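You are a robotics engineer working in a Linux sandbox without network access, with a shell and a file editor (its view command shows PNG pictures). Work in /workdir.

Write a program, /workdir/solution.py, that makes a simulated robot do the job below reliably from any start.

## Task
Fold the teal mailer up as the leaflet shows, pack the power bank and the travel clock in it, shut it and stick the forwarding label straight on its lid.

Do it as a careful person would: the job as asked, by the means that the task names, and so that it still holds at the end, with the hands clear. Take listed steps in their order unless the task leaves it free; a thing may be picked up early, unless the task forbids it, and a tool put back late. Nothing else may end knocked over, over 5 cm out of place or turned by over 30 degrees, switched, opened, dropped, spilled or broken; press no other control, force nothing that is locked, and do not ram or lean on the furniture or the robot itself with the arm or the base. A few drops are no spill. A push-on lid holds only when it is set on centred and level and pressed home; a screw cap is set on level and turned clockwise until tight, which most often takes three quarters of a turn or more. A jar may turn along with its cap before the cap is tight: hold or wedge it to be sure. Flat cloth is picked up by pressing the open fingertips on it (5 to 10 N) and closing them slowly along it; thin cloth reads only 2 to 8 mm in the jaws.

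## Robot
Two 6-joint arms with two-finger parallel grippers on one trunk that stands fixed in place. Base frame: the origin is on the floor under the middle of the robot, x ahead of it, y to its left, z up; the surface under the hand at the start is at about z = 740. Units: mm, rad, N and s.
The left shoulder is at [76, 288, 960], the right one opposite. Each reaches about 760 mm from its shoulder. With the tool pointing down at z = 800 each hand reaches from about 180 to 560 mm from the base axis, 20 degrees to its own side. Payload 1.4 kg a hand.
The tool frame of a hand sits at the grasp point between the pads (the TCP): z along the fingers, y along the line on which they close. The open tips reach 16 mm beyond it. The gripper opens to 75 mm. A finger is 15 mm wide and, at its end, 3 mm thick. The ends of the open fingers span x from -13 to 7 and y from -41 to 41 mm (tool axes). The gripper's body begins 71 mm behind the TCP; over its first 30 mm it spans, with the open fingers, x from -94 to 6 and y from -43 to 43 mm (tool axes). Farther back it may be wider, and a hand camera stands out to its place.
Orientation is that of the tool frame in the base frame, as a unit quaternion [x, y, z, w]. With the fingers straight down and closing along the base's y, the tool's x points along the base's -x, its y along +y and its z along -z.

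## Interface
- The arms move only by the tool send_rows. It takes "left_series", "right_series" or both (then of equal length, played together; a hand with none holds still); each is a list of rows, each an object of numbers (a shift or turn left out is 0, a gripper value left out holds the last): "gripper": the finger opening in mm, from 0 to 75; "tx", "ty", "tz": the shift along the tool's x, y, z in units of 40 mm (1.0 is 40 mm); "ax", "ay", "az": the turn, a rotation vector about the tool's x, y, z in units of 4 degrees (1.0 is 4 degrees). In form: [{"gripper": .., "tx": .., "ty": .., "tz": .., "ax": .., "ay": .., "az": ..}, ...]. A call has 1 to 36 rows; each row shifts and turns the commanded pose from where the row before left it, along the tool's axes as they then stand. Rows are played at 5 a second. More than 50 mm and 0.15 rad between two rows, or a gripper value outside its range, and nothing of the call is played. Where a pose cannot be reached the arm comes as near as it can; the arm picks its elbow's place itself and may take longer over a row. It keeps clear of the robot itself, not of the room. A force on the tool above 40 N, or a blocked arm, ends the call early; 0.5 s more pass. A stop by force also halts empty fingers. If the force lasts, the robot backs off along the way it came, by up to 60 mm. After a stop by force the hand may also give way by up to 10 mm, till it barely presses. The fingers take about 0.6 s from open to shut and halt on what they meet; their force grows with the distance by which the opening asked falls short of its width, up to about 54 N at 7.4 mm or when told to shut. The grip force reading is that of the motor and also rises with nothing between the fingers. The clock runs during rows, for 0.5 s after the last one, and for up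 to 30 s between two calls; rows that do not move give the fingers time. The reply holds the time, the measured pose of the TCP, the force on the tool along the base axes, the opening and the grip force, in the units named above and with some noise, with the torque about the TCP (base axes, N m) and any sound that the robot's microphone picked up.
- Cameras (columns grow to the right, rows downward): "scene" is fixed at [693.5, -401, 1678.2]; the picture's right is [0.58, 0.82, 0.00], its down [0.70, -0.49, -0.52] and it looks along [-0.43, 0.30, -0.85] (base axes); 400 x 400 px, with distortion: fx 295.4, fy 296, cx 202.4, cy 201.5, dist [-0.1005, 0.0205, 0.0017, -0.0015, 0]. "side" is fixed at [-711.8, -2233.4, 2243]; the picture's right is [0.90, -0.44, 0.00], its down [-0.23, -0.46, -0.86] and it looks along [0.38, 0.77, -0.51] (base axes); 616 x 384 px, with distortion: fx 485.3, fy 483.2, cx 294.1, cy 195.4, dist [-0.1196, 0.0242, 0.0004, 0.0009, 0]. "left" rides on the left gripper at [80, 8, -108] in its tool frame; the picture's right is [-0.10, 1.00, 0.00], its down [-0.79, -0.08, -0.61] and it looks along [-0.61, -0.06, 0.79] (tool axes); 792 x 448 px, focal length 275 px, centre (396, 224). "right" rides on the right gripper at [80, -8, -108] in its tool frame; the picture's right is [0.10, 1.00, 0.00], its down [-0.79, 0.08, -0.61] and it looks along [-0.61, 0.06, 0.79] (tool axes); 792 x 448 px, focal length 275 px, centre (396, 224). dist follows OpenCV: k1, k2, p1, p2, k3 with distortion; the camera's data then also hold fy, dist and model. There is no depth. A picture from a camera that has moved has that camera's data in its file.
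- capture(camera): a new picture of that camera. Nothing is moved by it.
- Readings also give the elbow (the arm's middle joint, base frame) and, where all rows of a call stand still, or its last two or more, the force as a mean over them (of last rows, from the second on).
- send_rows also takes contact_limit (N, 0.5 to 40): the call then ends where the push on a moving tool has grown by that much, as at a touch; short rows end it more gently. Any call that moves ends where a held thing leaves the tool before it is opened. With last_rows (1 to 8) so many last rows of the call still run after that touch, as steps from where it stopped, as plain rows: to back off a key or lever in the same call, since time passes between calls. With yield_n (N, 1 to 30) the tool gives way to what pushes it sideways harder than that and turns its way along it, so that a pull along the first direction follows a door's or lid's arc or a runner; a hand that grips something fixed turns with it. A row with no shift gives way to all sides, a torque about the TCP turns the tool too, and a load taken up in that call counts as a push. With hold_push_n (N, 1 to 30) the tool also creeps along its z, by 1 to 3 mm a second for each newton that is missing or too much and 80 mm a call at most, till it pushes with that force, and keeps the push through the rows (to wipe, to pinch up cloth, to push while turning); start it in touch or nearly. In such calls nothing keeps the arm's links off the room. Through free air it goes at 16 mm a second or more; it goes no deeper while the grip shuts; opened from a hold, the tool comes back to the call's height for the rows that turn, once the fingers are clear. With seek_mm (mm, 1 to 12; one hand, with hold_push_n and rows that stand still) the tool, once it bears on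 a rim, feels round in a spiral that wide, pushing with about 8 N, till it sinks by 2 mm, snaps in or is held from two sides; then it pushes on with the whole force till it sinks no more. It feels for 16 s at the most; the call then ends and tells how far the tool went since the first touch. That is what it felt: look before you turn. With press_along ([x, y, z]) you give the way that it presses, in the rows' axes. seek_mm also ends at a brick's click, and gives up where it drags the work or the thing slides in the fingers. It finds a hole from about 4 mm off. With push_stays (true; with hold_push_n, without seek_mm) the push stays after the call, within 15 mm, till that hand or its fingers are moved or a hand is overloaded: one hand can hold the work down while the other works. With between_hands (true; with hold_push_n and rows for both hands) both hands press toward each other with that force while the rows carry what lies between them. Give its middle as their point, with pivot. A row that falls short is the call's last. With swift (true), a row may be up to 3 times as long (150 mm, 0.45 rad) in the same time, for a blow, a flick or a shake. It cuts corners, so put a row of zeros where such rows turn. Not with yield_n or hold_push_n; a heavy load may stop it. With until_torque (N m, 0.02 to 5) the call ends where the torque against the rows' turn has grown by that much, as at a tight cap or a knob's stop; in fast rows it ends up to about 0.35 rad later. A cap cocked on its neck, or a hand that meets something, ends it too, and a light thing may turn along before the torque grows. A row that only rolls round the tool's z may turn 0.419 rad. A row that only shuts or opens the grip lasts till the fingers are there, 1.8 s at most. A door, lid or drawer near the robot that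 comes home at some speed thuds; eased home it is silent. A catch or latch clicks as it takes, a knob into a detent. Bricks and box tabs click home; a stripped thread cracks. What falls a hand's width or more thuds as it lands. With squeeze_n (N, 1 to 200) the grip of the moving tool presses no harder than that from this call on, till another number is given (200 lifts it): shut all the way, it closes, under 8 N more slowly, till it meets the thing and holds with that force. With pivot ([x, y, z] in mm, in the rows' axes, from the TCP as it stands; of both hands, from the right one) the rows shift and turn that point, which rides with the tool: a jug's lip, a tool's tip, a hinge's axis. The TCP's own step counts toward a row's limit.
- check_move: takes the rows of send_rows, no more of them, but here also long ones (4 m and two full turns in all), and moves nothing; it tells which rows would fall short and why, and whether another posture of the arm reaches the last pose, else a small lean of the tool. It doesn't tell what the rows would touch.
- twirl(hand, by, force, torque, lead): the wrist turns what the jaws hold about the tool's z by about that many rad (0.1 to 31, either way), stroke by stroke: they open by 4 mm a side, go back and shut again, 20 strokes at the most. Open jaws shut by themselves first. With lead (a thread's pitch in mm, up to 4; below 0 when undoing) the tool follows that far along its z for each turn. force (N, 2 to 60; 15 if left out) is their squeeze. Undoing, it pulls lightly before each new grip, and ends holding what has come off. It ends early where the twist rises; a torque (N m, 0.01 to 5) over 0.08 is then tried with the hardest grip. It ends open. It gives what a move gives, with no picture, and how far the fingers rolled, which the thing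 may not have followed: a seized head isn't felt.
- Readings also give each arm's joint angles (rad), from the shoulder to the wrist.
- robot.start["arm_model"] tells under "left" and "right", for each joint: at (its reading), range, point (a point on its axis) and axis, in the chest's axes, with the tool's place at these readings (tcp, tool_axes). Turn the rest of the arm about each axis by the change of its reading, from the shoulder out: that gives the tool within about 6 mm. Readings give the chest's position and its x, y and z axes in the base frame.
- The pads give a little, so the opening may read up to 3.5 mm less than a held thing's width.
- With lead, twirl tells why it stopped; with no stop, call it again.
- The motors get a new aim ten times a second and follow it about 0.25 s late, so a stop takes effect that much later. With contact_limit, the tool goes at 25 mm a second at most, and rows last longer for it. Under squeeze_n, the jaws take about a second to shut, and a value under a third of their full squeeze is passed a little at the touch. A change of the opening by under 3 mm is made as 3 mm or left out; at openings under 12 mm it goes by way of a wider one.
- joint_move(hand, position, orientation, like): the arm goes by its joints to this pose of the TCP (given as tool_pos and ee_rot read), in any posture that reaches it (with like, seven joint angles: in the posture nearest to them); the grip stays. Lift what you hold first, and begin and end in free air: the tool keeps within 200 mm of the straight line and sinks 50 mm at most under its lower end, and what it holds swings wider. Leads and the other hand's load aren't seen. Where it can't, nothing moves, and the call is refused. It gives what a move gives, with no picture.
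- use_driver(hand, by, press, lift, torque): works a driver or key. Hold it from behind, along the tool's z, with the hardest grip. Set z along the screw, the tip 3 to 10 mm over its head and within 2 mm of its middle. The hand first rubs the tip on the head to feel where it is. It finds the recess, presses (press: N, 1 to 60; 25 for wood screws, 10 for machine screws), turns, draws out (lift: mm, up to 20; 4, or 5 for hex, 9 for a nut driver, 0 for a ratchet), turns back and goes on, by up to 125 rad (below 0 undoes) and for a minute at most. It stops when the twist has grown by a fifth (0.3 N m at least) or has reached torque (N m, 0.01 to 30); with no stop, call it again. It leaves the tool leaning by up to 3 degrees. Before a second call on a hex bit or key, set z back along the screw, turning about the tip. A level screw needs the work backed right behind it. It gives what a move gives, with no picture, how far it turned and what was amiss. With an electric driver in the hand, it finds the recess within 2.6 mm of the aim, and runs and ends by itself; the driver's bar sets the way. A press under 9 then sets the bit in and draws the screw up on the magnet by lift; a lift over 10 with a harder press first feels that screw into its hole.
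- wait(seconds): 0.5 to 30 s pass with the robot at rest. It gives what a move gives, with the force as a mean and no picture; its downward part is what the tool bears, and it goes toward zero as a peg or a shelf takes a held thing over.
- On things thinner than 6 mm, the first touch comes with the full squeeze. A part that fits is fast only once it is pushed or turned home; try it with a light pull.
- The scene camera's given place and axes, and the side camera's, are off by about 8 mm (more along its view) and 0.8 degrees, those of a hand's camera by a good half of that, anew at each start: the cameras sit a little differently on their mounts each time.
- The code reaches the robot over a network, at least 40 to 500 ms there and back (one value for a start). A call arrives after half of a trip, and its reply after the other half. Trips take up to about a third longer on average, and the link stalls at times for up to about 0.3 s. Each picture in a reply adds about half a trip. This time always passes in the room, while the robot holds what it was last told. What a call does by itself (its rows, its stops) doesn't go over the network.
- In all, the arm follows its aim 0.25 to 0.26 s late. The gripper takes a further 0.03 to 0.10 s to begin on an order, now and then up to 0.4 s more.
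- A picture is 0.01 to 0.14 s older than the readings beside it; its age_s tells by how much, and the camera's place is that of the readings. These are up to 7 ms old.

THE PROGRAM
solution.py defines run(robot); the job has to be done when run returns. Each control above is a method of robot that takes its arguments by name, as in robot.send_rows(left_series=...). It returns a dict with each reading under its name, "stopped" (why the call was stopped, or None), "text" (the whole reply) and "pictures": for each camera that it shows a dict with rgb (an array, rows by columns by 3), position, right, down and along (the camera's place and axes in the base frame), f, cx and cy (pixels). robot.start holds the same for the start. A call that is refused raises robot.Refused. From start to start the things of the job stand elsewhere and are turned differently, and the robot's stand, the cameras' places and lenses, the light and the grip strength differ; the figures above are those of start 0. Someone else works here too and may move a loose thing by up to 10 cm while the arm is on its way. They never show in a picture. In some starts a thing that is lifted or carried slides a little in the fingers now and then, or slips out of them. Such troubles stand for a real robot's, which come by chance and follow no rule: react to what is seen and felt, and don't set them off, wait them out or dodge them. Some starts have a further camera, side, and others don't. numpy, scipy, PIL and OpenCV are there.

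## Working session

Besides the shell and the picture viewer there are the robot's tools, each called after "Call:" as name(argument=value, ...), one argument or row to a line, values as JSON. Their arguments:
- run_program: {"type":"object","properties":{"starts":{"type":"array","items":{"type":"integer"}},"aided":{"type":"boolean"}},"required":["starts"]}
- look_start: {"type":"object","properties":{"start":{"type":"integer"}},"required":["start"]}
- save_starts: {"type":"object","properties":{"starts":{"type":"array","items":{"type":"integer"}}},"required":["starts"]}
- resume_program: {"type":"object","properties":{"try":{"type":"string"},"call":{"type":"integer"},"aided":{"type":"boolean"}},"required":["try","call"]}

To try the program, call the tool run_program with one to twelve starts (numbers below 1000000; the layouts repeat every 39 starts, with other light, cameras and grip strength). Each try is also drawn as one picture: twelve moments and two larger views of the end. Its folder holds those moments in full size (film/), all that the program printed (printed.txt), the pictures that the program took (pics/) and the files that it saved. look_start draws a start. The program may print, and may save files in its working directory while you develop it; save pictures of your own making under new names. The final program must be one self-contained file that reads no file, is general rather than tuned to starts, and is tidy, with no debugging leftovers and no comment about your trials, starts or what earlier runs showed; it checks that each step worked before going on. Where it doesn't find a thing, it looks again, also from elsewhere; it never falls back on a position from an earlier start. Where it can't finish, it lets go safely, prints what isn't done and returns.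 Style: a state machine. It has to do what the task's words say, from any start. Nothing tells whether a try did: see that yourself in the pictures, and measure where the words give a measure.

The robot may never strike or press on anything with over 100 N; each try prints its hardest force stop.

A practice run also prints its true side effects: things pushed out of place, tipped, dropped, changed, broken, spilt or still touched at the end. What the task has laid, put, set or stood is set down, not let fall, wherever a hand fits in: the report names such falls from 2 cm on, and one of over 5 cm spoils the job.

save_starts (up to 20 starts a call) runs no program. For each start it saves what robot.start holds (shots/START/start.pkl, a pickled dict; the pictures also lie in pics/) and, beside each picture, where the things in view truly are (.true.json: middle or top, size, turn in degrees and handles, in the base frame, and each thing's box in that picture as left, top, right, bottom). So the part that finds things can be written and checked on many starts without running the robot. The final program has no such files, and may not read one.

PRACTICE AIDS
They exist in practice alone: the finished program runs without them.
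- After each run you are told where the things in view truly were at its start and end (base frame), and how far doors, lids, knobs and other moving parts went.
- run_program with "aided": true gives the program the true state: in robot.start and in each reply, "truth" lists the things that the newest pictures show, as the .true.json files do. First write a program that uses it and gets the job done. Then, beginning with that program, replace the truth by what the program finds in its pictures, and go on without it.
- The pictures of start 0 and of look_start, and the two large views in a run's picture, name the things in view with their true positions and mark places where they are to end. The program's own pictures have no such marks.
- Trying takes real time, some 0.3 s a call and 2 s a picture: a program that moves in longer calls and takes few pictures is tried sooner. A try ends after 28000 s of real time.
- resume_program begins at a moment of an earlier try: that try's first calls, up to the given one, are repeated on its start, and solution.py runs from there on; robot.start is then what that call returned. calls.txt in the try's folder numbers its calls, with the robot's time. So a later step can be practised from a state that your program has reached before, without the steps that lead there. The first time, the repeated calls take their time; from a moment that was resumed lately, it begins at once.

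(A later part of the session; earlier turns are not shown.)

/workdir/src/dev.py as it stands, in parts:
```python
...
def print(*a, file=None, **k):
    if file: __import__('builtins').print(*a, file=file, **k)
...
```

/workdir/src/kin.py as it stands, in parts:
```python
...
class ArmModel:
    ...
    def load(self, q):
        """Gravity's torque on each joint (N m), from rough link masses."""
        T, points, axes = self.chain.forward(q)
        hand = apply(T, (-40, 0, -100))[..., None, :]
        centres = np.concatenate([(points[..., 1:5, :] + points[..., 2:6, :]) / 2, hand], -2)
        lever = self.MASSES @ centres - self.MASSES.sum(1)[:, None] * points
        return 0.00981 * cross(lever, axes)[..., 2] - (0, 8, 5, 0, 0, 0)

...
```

```bash
cd /workdir; sed -n 1,141p src/kin.py; cat tmp/lib.py | head -40; python3 - <<'E'
import json
for s in (0,7,22,5):
    print([t for t in json.load(open(f'/workdir/shots/{s}/pics/000_scene.true.json'))['things'] if 'leaf' in t['name']])
E
```

```text
# ---------------------------------------------------------------- arm kinematics

JOINTS = [0, 1, 3, 4, 5, 6]
DOWN = np.diag([-1.0, 1.0, -1.0])
WRIST = np.array([-43.9, 0.0, -166.0])


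class Chain:
    """The nominal chain of one arm, as the motors' readings describe it."""
    SHOULDER, UPPER, FOREARM, CROOK, KNUCKLE = 20.0, 264.0, 244.9, 60.0, 74.1

    def __init__(self, model, chest, side):
        self.side = side
        self.at = np.array(model['at'])[JOINTS]
        self.limits = np.array(model['range'])[JOINTS]
        self.points = apply(chest, np.array(model['point'])[JOINTS])
        self.axes = unit(np.array(model['axis'])[JOINTS] @ chest[:3, :3].T)
        self.tool = chest @ frame(orthonormal(np.array(model['tool_axes']).T), model['tcp'])
        self.foot = np.r_[self.points[0, :2], self.points[1, 2]]

    def forward(self, q):
        """Tool frame, joint points and joint axes."""
        turns = turn(self.axes, np.degrees(q - self.at))
        R, t = np.eye(3), np.zeros(3)
        points, axes = np.empty((2,) + q.shape + (3,))
        for i in range(6):
            points[..., i, :], axes[..., i, :] = R @ self.points[i] + t, R @ self.axes[i]
            R = R @ turns[..., i, :, :]
            t = points[..., i, :] - R @ self.points[i]
        return frame(R, t) @ self.tool, points, axes

    def guess(self, goal):
        """Joint angles for tool frames in closed form, and how far the arm could still stretch (mm)."""
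        x, z = goal[..., :3, 0], goal[..., :3, 2]
        wrist = apply(goal, WRIST) - self.foot
        swing = heading(wrist)
        radial, lateral = vectors(cos(swing), sin(swing), 0), vectors(-sin(swing), cos(swing), 0)
        pitch = np.arctan2((z * radial).sum(-1), z[..., 2]) % (2 * np.pi)
        tilt = np.arcsin(np.clip((z * lateral).sum(-1), -1, 1))
        out = (wrist * radial).sum(-1) - self.SHOULDER - self.KNUCKLE * np.sin(pitch)
        up = wrist[..., 2] - self.KNUCKLE * np.cos(pitch)
        span, lower = np.hypot(out, up), np.hypot(self.FOREARM, self.CROOK)
        elbow = np.arccos(np.clip((span ** 2 - self.UPPER ** 2 - lower ** 2) / (2 * self.UPPER * lower), -1, 1))
        shoulder = np.arctan2(out, up) - np.arctan2(lower * np.sin(elbow), self.UPPER + lower * np.cos(elbow))
        elbow = elbow + np.arctan2(self.CROOK, self.FOREARM)
        unrolled = np.cos(pitch)[..., None] * radial - np.sin(pitch)[..., None] * UP
        roll = np.arctan2((cross(unrolled, x) * z).sum(-1), (unrolled * x).sum(-1))
        q = [-self.side * np.radians(swing), shoulder, elbow, pitch - shoulder - elbow,
             np.pi / 2 + self.side * tilt, -self.side * roll]
        return np.stack(q, -1), self.UPPER + lower - span

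    def refine(self, goal, q):
        """Joint angles for tool frames, from angles that are nearly right."""
        for _ in range(3):
            T, points, axes = self.forward(q)
            twist = cross(np.swapaxes(T[..., :3, :3], -1, -2), np.swapaxes(goal[..., :3, :3], -1, -2)).sum(-2) / 2
            error = np.concatenate([goal[..., :3, 3] - T[..., :3, 3], 200 * twist], -1)
            J = np.concatenate([cross(axes, T[..., None, :3, 3] - points), 200 * axes], -1)
            q = q + np.linalg.solve(J @ np.swapaxes(J, -1, -2) + 20 * np.eye(6), J @ error[..., None])[..., 0]
        return q


def camera_mount(side):
    """The hand camera's nominal frame in the tool frame; side is +1 for the left hand."""
    axes = [[-0.0975 * side, 0.9952, 0], [-0.7867, -0.077 * side, -0.6125], [-0.6095, -0.06 * side, 0.7905]]
    return frame(orthonormal(np.array(axes).T), [80, 7.9 * side, -107.8])


class ArmModel:
    """Where the tool and its camera truly are, given the motors' angles and the arm's error terms.

    The terms: base shift and tilt (6), joint zeros (6), sag per unit load (6), play (6), camera mount (6).
    """
    SIZE = 30
    MEAN = np.r_[0, 0, -2, 0, -0.5, 0, np.zeros(6), 0, 0.03, 0.21, 0.46, 0.45, 0,
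                 -0.17, -0.06, -0.02, 0, -0.08, -0.02, np.zeros(6)]
    SPREAD = np.r_[3, 3, 5, 0.6, 0.6, 0.3, 2.5, 1.5, 1.5, 3, 2, 2, 0.01, 0.05, 0.1, 0.25, 0.25, 0.01,
                   np.full(6, 0.06), 4, 4, 9, 0.5, 0.5, 0.5]
    MASSES = np.triu(np.tile([1.3, 1.0, 0.45, 0.4, 0.7], (6, 1)), -1)
    STIFFNESS = np.array([55, 70, 70, 22, 12, 12.0])
    SHUNNED = np.array([0, 0, 0, 0, 6, 0])

    def __init__(self, chain):
        self.chain = chain
        self.mount = camera_mount(chain.side)
        self.terms = self.MEAN.copy()

    def load(self, q):
        """Gravity's torque on each joint (N m), from rough link masses."""
        T, points, axes = self.chain.forward(q)
        hand = apply(T, (-40, 0, -100))[..., None, :]
        centres = np.concatenate([(points[..., 1:5, :] + points[..., 2:6, :]) / 2, hand], -2)
        lever = self.MASSES @ centres - self.MASSES.sum(1)[:, None] * points
        return 0.00981 * cross(lever, axes)[..., 2] - (0, 8, 5, 0, 0, 0)

    def base(self, terms):
        return placed(rot_exp(np.radians(terms[3:6])), self.chain.points[0] + terms[:3], self.chain.points[0])

    def bend(self, terms, load, lean):
        return np.radians(terms[6:12] + terms[12:18] * load + terms[18:24] * lean)

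    def links(self, q, lean=0.0):
        """The true tool frame, joint points and joint axes."""
        base = self.base(self.terms)
        T, points, axes = self.chain.forward(q + self.bend(self.terms, self.load(q), lean))
        return base @ T, apply(base, points), axes @ base[:3, :3].T

    def true_mount(self, terms):
        return self.mount @ frame(rot_exp(np.radians(terms[27:30])), terms[24:27])

    def camera(self, terms, q, load, lean):
        """The camera's frame, and its shift and turn (base axes) per unit of each term."""
        base = self.base(terms)
        T, points, axes = self.chain.forward(q + self.bend(terms, load, lean))
        C = base @ T @ self.true_mount(terms)
        points, axes = apply(base, points), axes @ base[:3, :3].T

        def turns(about, through):
            return np.radians(np.r_[cross(about, C[:3, 3] - through).T, about.T])
        joints = turns(axes, points)
        return C, np.c_[np.eye(6, 3), turns(np.eye(3), points[0]), joints, joints * load, joints * lean,
                        np.r_[C[:3, :3], np.zeros((3, 3))], turns(C[:3, :3].T, C[:3, 3])]

    def solve(self, goal, exact=True):
        """Motor angles that bring the tool truly to these frames, and the margin to the arm's limits (degrees)."""
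        goal = inverse(self.base(self.terms)) @ goal
        links, stretch = self.chain.guess(goal)
        q = links - self.bend(self.terms, 0.0, 0.0)
        if exact:
            q = self.chain.refine(goal, links) - self.bend(self.terms, self.load(q), 0.0)
        return q, np.minimum(self.spare(q), (stretch - 8) / 2)

    def spare(self, q):
        return (np.degrees(np.minimum(q - self.chain.limits[:, 0], self.chain.limits[:, 1] - q)) - self.SHUNNED).min(-1)

    def strain(self, q, force, point):
        """How far the soft joints must be urged beyond their angles to bear with a force at a tool point."""
        T, points, axes = self.chain.forward(q)
        return rotate(cross(axes, apply(T, point)[..., None, :] - points), force) / 1000 / self.STIFFNESS
import sys,glob,pickle,json,os
PARTS=open('/workdir/PARTS').read().split()
for p in PARTS: exec(compile(open(f'/workdir/src/{p}.py').read(),p+'.py','exec'))
np.set_printoptions(precision=1,suppress=True,linewidth=200)
from mont import mont
def readlog(d):
    out=[];f=open(d+'/log.pkl','rb')
    while True:
        try: out.append(pickle.load(f))
        except EOFError: return out
def pictures(d):
    L=readlog(d);files=sorted((f for f in glob.glob(d+'/pics/*.png') if not f.split('/')[-1].startswith('000')),key=lambda f:int(f.split('/')[-1].split('_')[0]))
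    n=sum(name=='capture' for _,name,_,_,_ in L);files=files[len(files)-n:]
    out=[];last=L[0][3];k=0
    for n,name,kw,r,t in L:
        if 'clock' in r: last=r
        if name=='capture':
            c=kw['camera'];p=dict(r['pictures'][c]);p['rgb']=cv2.imread(files[k])[:,:,::-1];k+=1
            out.append((p,c,last,n,r))
    return out
[]
[]
[]
[]
```

```bash
cd /workdir && wc -l src/*.py && cat exp.py && cat build.sh && ls runs | tail -8
```

```text
   282 src/bench.py
    55 src/body.py
   138 src/dev.py
   103 src/edges.py
   240 src/estimate.py
   155 src/geom.py
   587 src/job.py
   141 src/kin.py
   150 src/model.py
   165 src/motion.py
   340 src/plan.py
    61 src/repertoire.py
   152 src/sight.py
   360 src/strokes.py
  2929 total
STOP=[]; Dev.SPY=False; PATIENCE=0
RESUME='/workdir/runs/115_start41/ck_219.pkl'
def attempt(s, **v):
    ear='back_earR'; fam=Family(poke_stroke(ear,160,sink=0.5,radius=v.pop('radius',40)),up=[1],**{k:[x] for k,x in v.items()})
    st=s.planner.rate(Stroke(fam,0,'right',s.belief.shape),s.belief.box()); s.say('TRY',text(st))
    s.approach(st); C=s.belief.box()@BLANK.crease(ear,s.belief.shape); arm=s.arms['right']; leg=st.legs['over']
    for i in range(9):
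        s.leg(st,'over',slice(i,i+1),step=8) if i<7 else s.follow(st,'over',slice(i,i+1))
        s.rig.robot.capture(camera='scene'); t=true_angles(s.rig.robot); m=mailer(s.rig.robot.now)
        s.say('  ',round(leg.shape[i,BLANK.index[ear]]),apply(inverse(C)@s.belief.box()@leg.poses[i],TIP_END),apply(inverse(C)@arm.tool,TIP_END),C[:3,:3].T@arm.force,*[t.get(k) for k in (ear,'back','lid','wingR')],m.get('centre'),m.get('yaw'))
        if i in (2,3,4,5): s.rig.shot('right')
    s.leg(st,'back',step=8); s.leg(st,'leave'); s.belief.expect(ear,true_angles(s.rig.robot).get(ear,30),15); s.look('right')
def trial(s):
    s.stage(FOLD_EAR['back_earR'])
    attempt(s,along=82,lean=35,twist=150,first=-20,last=30)
#!/bin/bash
# usage: build.sh        dev build (PARTS + dev + exp.py);  build.sh final: PARTS only
cd /workdir; for p in $(cat PARTS); do cat src/$p.py; done > solution.py
[ "$1" = final ] || cat src/dev.py exp.py >> solution.py
python3 -c "import ast;ast.parse(open('/workdir/solution.py').read())"
112_start6
113_start6
114_start6
115_start41
115_start44
115_start46
115_start49
116_start41
```

```bash
cd /workdir && cat src/job.py
```

```text
# ---------------------------------------------------------------- the job

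class State(enum.Enum):
    SURVEY = 'finding the things'
    RAISE_EAR = 'raising a front ear'
    RAISE_FRONT = 'raising the front wall'
    FOLD_FRONT = 'folding the front wall'
    FOLD_BACK = 'folding the back wall'
    FOLD_EARS = 'folding the ears'
    ROLL_SIDES = 'rolling in the sides'
    PACK = 'packing the power bank and the travel clock'
    BEND_TUCK = 'folding the tuck flap'
    CURL_WINGS = 'folding the wings'
    SHUT = 'shutting the lid'
    PEEL_LABEL = 'peeling off the label'
    LAY_LABEL = 'laying the label on the lid'
    PRESS_LABEL = 'pressing the label down'
    FINISH = 'checking the parcel'
    RECOVER = 'letting go and looking again'
    GIVE_UP = 'giving up'
    DONE = 'done'


class Job(Bench):
    """The state machine. Each state checks its own goal: it moves on if that is met, else works and comes up again."""
    MOST_VISITS = 14

    def __init__(self, robot):
        super().__init__(robot)
        self.troubles = Setback, robot.Refused
        self.state = self.pending = State.SURVEY
        self.visits, self.tries = Counter(), Counter()
        self.items = [Thing('power bank', (46, 88, 17), 'white', 8), Thing('travel clock', (54, 72, 18), 'red', 7)]
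        self.label = Thing('forwarding label', (*2 * LABEL, 0), 'white', 0)
        self.rolled, self.parked, self.packed, self.former = set(), set(), {}, {}

    def run(self):
        while self.state is not State.DONE:
            self.state = self.step(self.state)

    def step(self, state):
        self.visits[state] += 1
        if state not in (State.RECOVER, State.GIVE_UP):
            self.pending = state
        if self.visits[state] > self.MOST_VISITS * (1 + (state is State.RECOVER)):
            return State.GIVE_UP
        try:
            return getattr(self, state.name.lower())()
        except self.troubles as trouble:
            print(f'While {state.value}: {trouble}.')
            return State.DONE if state is State.GIVE_UP else State.RECOVER

    def short(self, name, least):
        """Whether a crease needs more work; each finished try lowers the bar a little."""
        least -= 3 * self.tries[name]
        if not self.inspect(name, np.clip(abs(self.belief.angle(name) - least) / 2.5, 3.5, 6)):
            self.belief.expect(name, self.former.pop(name, self.belief.angle(name)), 25)
            if not self.inspect(name, 5):
                raise Setback(f'cannot make out how the {name} stands')
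        return self.belief.angle(name) < least

    def expect(self, **angles):
        """A stroke is about to bring creases to some angles, or may fail to."""
        for name, angle in angles.items():
            self.former[name] = self.belief.angle(name)
            self.belief.expect(name, angle, max(12, abs(angle - self.former[name]) / 4))

    def site(self, fold):
        """A place with room for a fold, a stroke and a hold for it; items that are in the way are set aside."""
        loose = [item for item in self.unpacked if item.name not in self.parked]
        with self.planner.ignoring(item.name for item in loose):
            place, work, hold = self.planner.station(fold, self.hold)
            swept = [rim_at(place, work.shapes)]
            if loose and not self.lies_at(place):
                swept.append(rim_at(self.planner.passage(place), self.belief.shape))
        for item in loose:
            gaps = [item.block.gaps(points).min() for points in swept]
            gaps += [(item.block.gaps(stroke.balls[0]) - Bulk.RADII).min() for stroke in (work, hold) if stroke]
            if min(gaps) < 18:
                self.pick(item, ANY_GRIP)
                self.set_aside()
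        return place, work, hold

    def stage(self, fold):
        """Bring the mailer to where a fold has room and hold it there. Gives the stroke for it."""
        place, work, hold = self.site(fold)
        for _ in range(12):
            if self.lies_at(place):
                break
            if self.belief.angle('front') > 70:
                self.carry(place, TRAY_CLAMP if len(self.rolled) == 2 else FRONT_CLAMP, hold)
            else:
                self.drag(place)
                place, work, hold = self.site(fold)
        else:
            raise Setback('the mailer will not go to its place')
        if hold:
            self.take(hold)
            self.bear()
        else:
            self.release()
            self.stand_back([OTHER[work.hand]])
        return self.choose(fold.works, work.hand)

    # ---- finding things

    @property
    def unpacked(self):
        return [item for item in self.items if item.name not in self.packed]

    def survey(self):
        shots = self.overview()
        self.belief.put((400, 25, -90), 150, 100)
        if not (self.locate(shots[2], 150, range(0, 360, 30)) and self.locate(shots[3], 50, [0])):
            raise Setback('the mailer was not found')
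        for shot in shots[:2] + shots[4:]:
            self.learn([shot], reaches=(24, 16, 10, 6))
        self.chart(shots)
        for hand in HANDS:
            self.stand_back([OTHER[hand]])
            weights, closer = np.zeros(Belief.SIZE), []
            weights[Belief.ARM[hand]] = 1 / ArmModel.SPREAD
            for _ in range(5):
                target = apply(self.belief.box(), self.planner.random.uniform((-90, -70, 0), (90, 90, 0)))
                outlooks = self.outlooks([hand], target, lambda shot: self.belief.gain(shot, weights), distance=(150, 230), count=12)
                closer.append(self.view(outlooks))
                self.notice(closer[-1], 0.3, 0.1)
            self.belief.see_fingertips(closer + [shot for shot in shots if shot.hand == hand])
        self.chart(shots)
        for thing in self.items + [self.label]:
            if thing.pose is None:
                self.seek(thing)
                self.chart(shots)
        return State.RAISE_EAR

    def chart(self, shots):
        """Note where the things are, and where the table is bare."""
        for shot in shots:
            self.belief.aim(shot, self.belief.mean)
        for thing in self.items + [self.label]:
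            self.spot(thing, shots)
        self.planner.ground = Ground(shots, self.belief.box() @ BLANK.frames(self.belief.shape), self.planner.blocks.values())

    def spot(self, thing, shots):
        """Look in some pictures for an item on the table, or for the label on its feeder, with its x axis pointing off it."""
        grounds = [(FEEDER_TOP, 'dark')] if thing is self.label else [(TABLE_Z, 'table')]
        matches = [(*match, shot) for shot in shots for ground in grounds for match in thing.find(shot, *ground)]
        if not matches:
            return False
        _, pose, shot = min(matches, key=lambda match: match[0])
        if thing is self.label:
            sides = np.array([[(way * x, y, 0) for x in (50, 70, 90) for y in (-30, 0, 30)] for way in BOTH])
            dark = Colours(sample(shot.image, shot.pixels(apply(pose, sides)))).dark.mean(1)
            thing.pose = pose @ frame(rot_z(180 * dark.argmin()))
            self.planner.blocks['feeder'] = Block(thing.pose @ frame(None, (-49, 0, -38)), (60, 60, 38))
        else:
            thing.put(pose)
            self.planner.blocks[thing.name] = thing.block
        return True

    def seek(self, thing):
        """Look for a thing where it was last seen, then all over the table."""
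        last = (430, 350 if thing is self.label else -300, TABLE_Z) if thing.pose is None else thing.pose[:3, 3]
        places = sorted(itertools.product((320, 560), range(-440, 441, 220), [TABLE_Z]), key=lambda place: np.linalg.norm(np.subtract(place, last)))
        for target in np.array([last] + places):
            hand = max(self.free_hands, key=lambda hand: SIDE[hand] * target[1])
            self.stand_back([OTHER[hand]])
            if self.spot(thing, [self.gaze(hand, target)]):
                return
        raise Setback(f'the {thing.name} was not found')

    # ---- folding the tray

    def raise_ear(self):
        if not self.short(FIRST_EAR, 19):
            return State.RAISE_FRONT
        stroke = self.stage(RAISE_EAR)
        self.approach(stroke)
        self.expect(**{FIRST_EAR: 20})
        self.leg(stroke, 'press', rest=2)
        self.leg(stroke, 'shut', rest=3, squeeze_n=13)
        self.leg(stroke, 'roll', angle=7, rest=2)
        self.leg(stroke, 'open', rest=1)
        self.leg(stroke, 'leave', squeeze_n=200)
        self.look(stroke.hand, 4, 1.5)
        return State.RAISE_EAR

    def bite(self, stroke, **angles):
        """Take a flap by its faces."""
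        self.approach(stroke)
        self.expect(**angles)
        self.leg(stroke, 'in', step=6, rest=1)
        self.leg(stroke, 'shut', rest=3)
        self.shut_on(stroke.hand, 1, 5)

    def swing(self, stroke, iron, **angles):
        """Fold a bitten flap over, iron its crease for some seconds, and ease it back to where it will stay."""
        self.expect(**angles)
        self.leg(stroke, 'over', step=9, rest=1)
        if iron:
            self.press(stroke, 'iron', rest=1)
            self.rig.pause(iron)
        self.leg(stroke, 'back', step=8, rest=2)
        self.rig.grip(stroke.hand, 36)
        self.leg(stroke, 'leave')
        self.look(stroke.hand, 10, 3)

    def raise_front(self):
        if not self.short('front', 36):
            return State.FOLD_FRONT
        if self.short(FIRST_EAR, 17):
            return State.RAISE_EAR
        stroke = self.stage(RAISE_FRONT)
        self.bite(stroke, **{FIRST_EAR: 25})
        self.release()
        self.stand_back([OTHER[stroke.hand]])
        self.swing(stroke, 0, front=45)
        return State.RAISE_FRONT

    def fold_front(self):
        if not self.short('front', 82):
            return State.FOLD_BACK
        stroke = self.stage(FOLD_FRONT)
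        self.bite(stroke)
        self.swing(stroke, 8, front=90, front_earL=-20, front_earR=-20)
        self.tries['front'] += 1
        return State.FOLD_FRONT

    def fold_back(self):
        if not self.short('back', 80):
            return State.FOLD_EARS
        stroke = self.stage(FOLD_BACK)
        if stroke.legs['in'].raised:
            self.steer(frame(None, 30 * UP))
            self.belief.lift(24, 4)
        self.bite(stroke, **{BACK_EAR: 10})
        self.belief.lift(0, 0)
        stroke.reshape(BLANK.changed(self.belief.shape, back=stroke.shapes[0, BLANK.index['back']]))
        goals = {self.hold.hand: self.anchor, stroke.hand: self.belief.box() @ stroke.legs['shut'].poses}
        self.rig.play({hand: self.rig.along(hand, goal, step=8) for hand, goal in goals.items()}, rest=2)
        self.release()
        self.stand_back([OTHER[stroke.hand]])
        self.swing(stroke, 8, back=86, back_earL=0, back_earR=0)
        self.tries['back'] += 1
        return State.FOLD_BACK

    def fold_ears(self):
        for ear, fold in FOLD_EAR.items():
            if ear[-1] not in self.rolled and self.short(ear, 80):
                stroke = self.stage(fold)
                self.approach(stroke)
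                self.expect(**{ear: 88})
                self.leg(stroke, 'over', slice(0, 7), step=8)
                self.follow(stroke, 'over', slice(7, None))
                self.leg(stroke, 'back', step=8)
                self.leg(stroke, 'leave')
                self.belief.loosen(0, 0, 4)
                self.look(stroke.hand)
                self.tries[ear] += 1
                return State.FOLD_EARS
        return State.ROLL_SIDES

    def roll_sides(self):
        for end in 'LR':
            if end not in self.rolled:
                stroke = self.stage(ROLL[end])
                if self.short('back', 85):
                    self.nudge(self.choose(NUDGE[end], stroke.hand))
                self.roll(end, stroke)
                return State.ROLL_SIDES
        return State.PACK

    def nudge(self, stroke):
        self.approach(stroke)
        self.expect(back=87)
        self.leg(stroke, 'push', step=8, rest=2)
        self.leg(stroke, 'leave', step=6)
        self.look(stroke.hand)

    def roll(self, end, stroke):
        """Tilt the mailer to get a finger under a side, roll that side in, and push its tabs home."""
        hand, near, panels = stroke.hand, stroke.legs['near'], [name + end for name in ('outer', 'top', 'inner')]
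        self.travel(hand, self.belief.box() @ near.poses[0], near.openings[0])
        self.look(hand)
        box, edge = self.belief.box(), -SIGN[end] * FLOOR_X * X
        self.steer(box @ placed(rot_y(-8 * SIGN[end]), edge, edge) @ inverse(box))
        self.rig.move(hand, box @ backed(near.poses[1], [0, -30]), step=8, rest=2)
        self.bear()
        self.expect(**dict.fromkeys(panels, 45))
        self.rig.heard = ''
        self.leg(stroke, 'up', step=8)
        self.follow(stroke, 'over')
        for i in range(3):
            self.leg(stroke, 'down', slice(i, i + 1), step=5, rest=1)
        self.leg(stroke, 'shut', step=4, rest=2, squeeze_n=20)
        self.rig.grip(hand, 0, rest=5, squeeze_n=30)
        self.shut_on(hand, 6, 14)
        low = self.arms[hand].tool
        self.rig.grip(hand, 20, rest=1)
        self.rig.move(hand, lifted(low, 16), rest=1)
        self.rig.grip(hand, 0, rest=6, squeeze_n=7)
        self.rig.move(hand, [low] * 2, forces=-10 * UP, step=3, rest=2)
        self.rig.move(hand, [low] * 2, rest=1)
        self.rig.grip(hand, 30, squeeze_n=200)
        self.leg(stroke, 'leave')
        if self.rig.heard.count('click') < 2:
            raise Setback('the tabs did not click home')
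        self.belief.lock(front=89.5, back=89.5, **dict(zip(side_panels(end), (89.5, 82, 97.5, 89.5, 89.5))))
        self.rolled.add(end)
        self.look(hand)

    # ---- packing

    def grasp(self, item, kinds):
        """The first of some kinds of grip for which there is room, and a stroke that takes an item with it."""
        take = thing_stroke(inverse(self.belief.box()) @ item.pose, item.half)
        with self.planner.ignoring([item.name]):
            for kind in kinds:
                stroke = self.planner.best([Family(take, **kind)], 'right')
                if stroke:
                    return kind, stroke
        raise Setback(f'the {item.name} is out of reach')

    def moved(self, item, stroke):
        """Look whether an item is still where a stroke has it; the stroke follows a small shift."""
        before, box = item.pose, self.belief.box()
        if not self.spot(item, [self.rig.shot(stroke.hand)]):
            self.seek(item)
            return True
        stroke.shift(inverse(box) @ item.pose @ inverse(before) @ box)
        return (np.array(apart(before, item.pose)) > (14, 10)).any()

    def pick(self, item, *kinds):
        """Take an item up from the table. Gives the kind of grip."""
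        self.release()
        self.stand_back(['left'])
        for _ in range(5):
            kind, stroke = self.grasp(item, kinds)
            near = stroke.legs['near']
            self.travel('right', self.belief.box() @ near.poses[0], near.openings[0])
            if not self.moved(item, stroke):
                self.arrive(stroke, 'near', slice(1, None), tolerance=2)
                if not self.moved(item, stroke):
                    break
        else:
            raise Setback(f'the {item.name} does not stay put')
        self.leg(stroke, 'near', slice(1, None))
        self.leg(stroke, 'in', step=8, rest=2)
        self.rig.grip('right', 0, rest=6, squeeze_n=25)
        self.loads['right'] = Load(item, stroke, item.points_in(self.arms['right'].tool))
        del self.planner.blocks[item.name]
        self.check_load()
        self.leg(stroke, 'near', slice(1, None), rest=1)
        self.check_load()
        return kind

    def check_load(self):
        item = self.loads['right'].thing
        if abs(self.arms['right'].width - 2 * item.half[0]) > 8:
            del self.loads['right']
            item.pose = frame(item.pose[:3, :3], (*self.arms['right'].tool[:2, 3], TABLE_Z))
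            raise Setback(f'the {item.name} is not in the fingers')

    def set_down(self, stroke):
        self.check_load()
        self.leg(stroke, 'in', step=5, rest=2)
        self.rig.grip('right', stroke.legs['in'].openings[0], squeeze_n=200)
        del self.loads['right']
        self.leg(stroke, 'near', slice(None, None, -1), rest=1)

    def set_aside(self):
        """Put the item that is held on the table, well out of the mailer's way."""
        item, grip, _ = self.loads['right']
        box, planner = self.belief.box(), self.planner
        card = BLANK.gaps(box @ BLANK.frames(self.belief.shape), PARKING).min(0)
        room = np.min([planner.thing_gaps(PARKING), planner.ground.support(PARKING), card, np.full(len(card), 85)], 0)
        worth = 3 * room + np.minimum(np.linalg.norm(PARKING[:, :2] - FLAT_PLACE[:2], axis=1), 400)
        poses = [frame(rot_z(yaw), place) for place in PARKING[np.argsort(-worth)[:8]] for yaw in (65, 90, 115, 245, 270, 295)]
        families = [Family(thing_stroke(inverse(box) @ pose, item.half), skew=[0], **grip.kept('facing', 'lean', 'tilt', 'along')) for pose in poses]
        stroke = self.choose(families, 'right')
        self.travel('right', box @ stroke.legs['near'].poses[1], 0)
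        self.set_down(stroke)
        item.pose = poses[families.index(stroke.family)]
        planner.blocks[item.name] = item.block
        self.parked.add(item.name)

    def inside(self, item, shot):
        """Whether a picture shows an item in the mailer; notes the floor that it covers."""
        cells = item.cells_inside(shot, self.belief.box(), self.belief.shape)
        if len(cells) > 25:
            self.packed[item.name] = cells
            self.planner.blocks.pop(item.name, None)
        return item.name in self.packed

    def slot_for(self, item):
        """Where in the mailer an item goes: beside the other if there is room, else on it."""
        filled = np.concatenate([np.zeros((0, 3)), *self.packed.values()])
        overlap, x = min(((np.abs(filled[:, 0] - x) < item.half[0] - 3).sum(), x) for x in (-SLOT, SLOT))
        pose = frame(None, (x, 4, CARD / 2 + (filled[:, 2].max() if overlap > 20 else 0)))
        return Family(thing_stroke(pose, item.half, 8), facing=BOTH, lean=(30, 35), tilt=[-10 * np.sign(x)], skew=[0], along=[0])

    def pack(self):
        if not self.unpacked:
            return State.BEND_TUCK
        item = self.unpacked[0]
        if item.name not in self.planner.blocks:
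            shot = self.gaze('right', self.belief.box()[:3, 3])
            self.notice(shot)
            if not self.inside(item, shot):
                self.seek(item)
            return State.PACK
        stroke = self.stage(Fold([self.slot_for(item)], [], PACKING_PLACE))
        if self.pick(item, dict(LEVEL_GRIP, **stroke.kept('lean')), ANY_GRIP) is ANY_GRIP:
            self.set_aside()
            return State.PACK
        self.approach(stroke)
        self.set_down(stroke)
        self.inside(item, self.rig.shot('right'))
        return State.PACK

    # ---- shutting

    def bend_tuck(self):
        if not self.short('tuck', 50):
            return State.CURL_WINGS
        stroke = self.stage(BEND_TUCK)
        self.bite(stroke)
        self.swing(stroke, 0, tuck=58, lid=0)
        self.tries['tuck'] += 1
        return State.BEND_TUCK

    def curl_wings(self):
        for end in 'LR':
            wing = 'wing' + end
            if self.short(wing, 84):
                stroke = self.stage(CURL[end])
                self.approach(stroke)
                self.expect(**{wing: 88})
                self.follow(stroke, 'over', slice(1, None), tolerance=6, most=12)
                self.leg(stroke, 'shut', step=5, rest=3, squeeze_n=15)
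                self.leg(stroke, 'back', step=6, squeeze_n=200)
                self.leg(stroke, 'leave')
                self.belief.loosen(0, 0, 4)
                self.look(stroke.hand)
                self.tries[wing] += 1
                return State.CURL_WINGS
        return State.SHUT

    def shut(self):
        if not self.short('lid', 86):
            return State.PEEL_LABEL
        if self.belief.angle('lid') > 76:
            self.take(self.stage(PRESS_LID))
            self.release()
            self.expect(lid=89)
            self.tries['lid'] += 1
            return State.SHUT
        stroke = self.stage(SHUT)
        self.approach(stroke)
        self.expect(lid=90, tuck=90)
        offset = self.follow(stroke, 'over', slice(1, None), 3, rest=1)
        for name in ('shut', 'swing', 'lower', 'press'):
            offset = self.follow(stroke, name, tolerance=3, offset=offset, rest=1)
        self.leg(stroke, 'leave', step=6)
        self.look(stroke.hand, 6, 2)
        return State.SHUT

    # ---- the label

    def laying(self, grip):
        """The strokes that can lay the label after another has taken it."""
        return [Family(lay_stroke, slope=(25, 30, 35), **grip.kept('side', 'lean', 'along'))]

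    def peeling(self):
        edge = inverse(self.belief.box()) @ self.label.pose @ frame(None, (LABEL[0] - OVERHANG) * X)
        return [Family(peel_stroke(edge), **LABEL_GRIP)]

    def peel_label(self):
        self.stand_back()
        self.seek(self.label)
        strokes = self.planner.strokes(self.peeling(), self.belief.box(), self.belief.shape, ['left'], count=30, limit=300)
        stroke = next((stroke for stroke in strokes if self.planner.best(self.laying(stroke), 'left')), None)
        if stroke is None:
            raise Setback('the left hand has no room to take the label and lay it')
        near = stroke.legs['near']
        self.travel('left', self.belief.box() @ near.poses[0], near.openings[0])
        self.arrive(stroke, 'near', slice(1, None))
        if self.visits[State.PEEL_LABEL] < 3 and not self.label.stays(self.rig.shot('left')):
            raise Setback('the label has moved')
        self.arrive(stroke, 'in', step=6)
        for i in range(4):
            self.leg(stroke, 'shut', slice(i, i + 1), step=3, rest=1)
        self.rig.grip('left', 0)
        self.loads['left'] = Load(self.label, stroke, self.label.points_in(self.belief.box() @ stroke.legs['in'].poses[0]))
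        self.leg(stroke, 'peel', step=5, rest=4)
        self.leg(stroke, 'lift', step=5, rest=1)
        return State.LAY_LABEL

    def see_label(self, pose, hinge=None):
        """The pose of the label in a frame that it should have, over the lid, if it can be seen there."""
        for _ in range(3):
            shot = self.gaze('right', pose[:3, 3], 215)
            self.notice(shot)
            for _, seen in self.label.find(shot.within(pose), 0, 'card', hinge):
                if np.linalg.norm(seen[:3, 3]) < 50:
                    return frame(rot_z(wrap(2 * heading(seen[:3, 0])) / 2), seen[:3, 3])
        return None

    def lay_label(self):
        if 'left' not in self.loads:
            return State.PEEL_LABEL
        stroke, arm = self.choose(self.laying(self.loads['left'].stroke), 'left'), self.arms['left']
        side, lean, along = (stroke.values[name][0] for name in ('side', 'lean', 'along'))
        tip = vectors(LABEL[0] - LABEL_BITE, along, 0)
        self.travel('left', self.belief.box() @ stroke.legs['near'].poses[0], 0)
        self.arrive(stroke, 'near', slice(1, None), step=6)
        seen = self.see_label(arm.tool @ inverse(label_grip(side, lean, 0, tip)), 0.75 * tip)
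        if seen is None:
            if self.spot(self.label, [self.gaze('left', self.label.pose[:3, 3])]):
                del self.loads['left']
            raise Setback('the label is not to be seen in the fingers')
        stroke.shift(LABEL_PLACE @ inverse(seen) @ inverse(LABEL_PLACE))
        self.arrive(stroke, 'down', slice(0, 1), step=4)
        self.leg(stroke, 'down', slice(1, None), step=4, rest=1)
        self.take(self.choose(PIN, 'right'))
        self.rig.grip('left', 10)
        del self.loads['left']
        self.leg(stroke, 'out', step=4, rest=1)
        return State.PRESS_LABEL

    def press_label(self):
        for dabs in DABS:
            self.release()
            self.stand_back(['left'])
            self.take(self.choose(dabs, 'right'))
        self.release()
        return State.FINISH

    # ---- ending

    def finish(self):
        seen = self.see_label(self.belief.box() @ LABEL_PLACE)
        if seen is None or (np.array(apart(seen, np.eye(4))) > (15, 5)).any():
            print('Not done: the label is not seen to lie straight in its place.')
        self.stand_back()
        return State.DONE

    def let_go(self):
        """Open the empty hands, back all off and bring them clear."""
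        self.hold = None
        self.belief.lift(0, 0)
        for hand, arm in self.arms.items():
            if arm.tool[2, 3] < TABLE_Z + 200:
                ways = [lifted(arm.tool, 50)]
                if hand not in self.loads:
                    self.rig.grip(hand, min(arm.width + 30, WIDE), squeeze_n=200)
                    ways.insert(0, backed(arm.tool, 60)[0])
                ways = [goal for goal in ways if arm.model.solve(goal)[1] > 0]
                self.rig.move(hand, ways[:1] or arm.tool, step=8)
        self.stand_back()
        if 'right' in self.loads:
            self.set_aside()
        for hand in HANDS:
            self.go_home(hand)

    def recover(self):
        self.let_go()
        if self.pending is not State.SURVEY:
            self.belief.loosen(10, 4, 7)
            shots = self.overview()
            if not any([self.notice(shot) for shot in shots[len(shots) // 3:]]):
                raise Setback('the mailer does not look as it should')
            for item in self.unpacked:
                self.spot(item, shots)
        return self.pending

    def give_up(self):
        states = list(State)
        print('Not done:', ', '.join(state.value for state in states[states.index(self.pending):states.index(State.FINISH)]))
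        self.let_go()
        return State.DONE


def run(robot):
    Job(robot).run()
```

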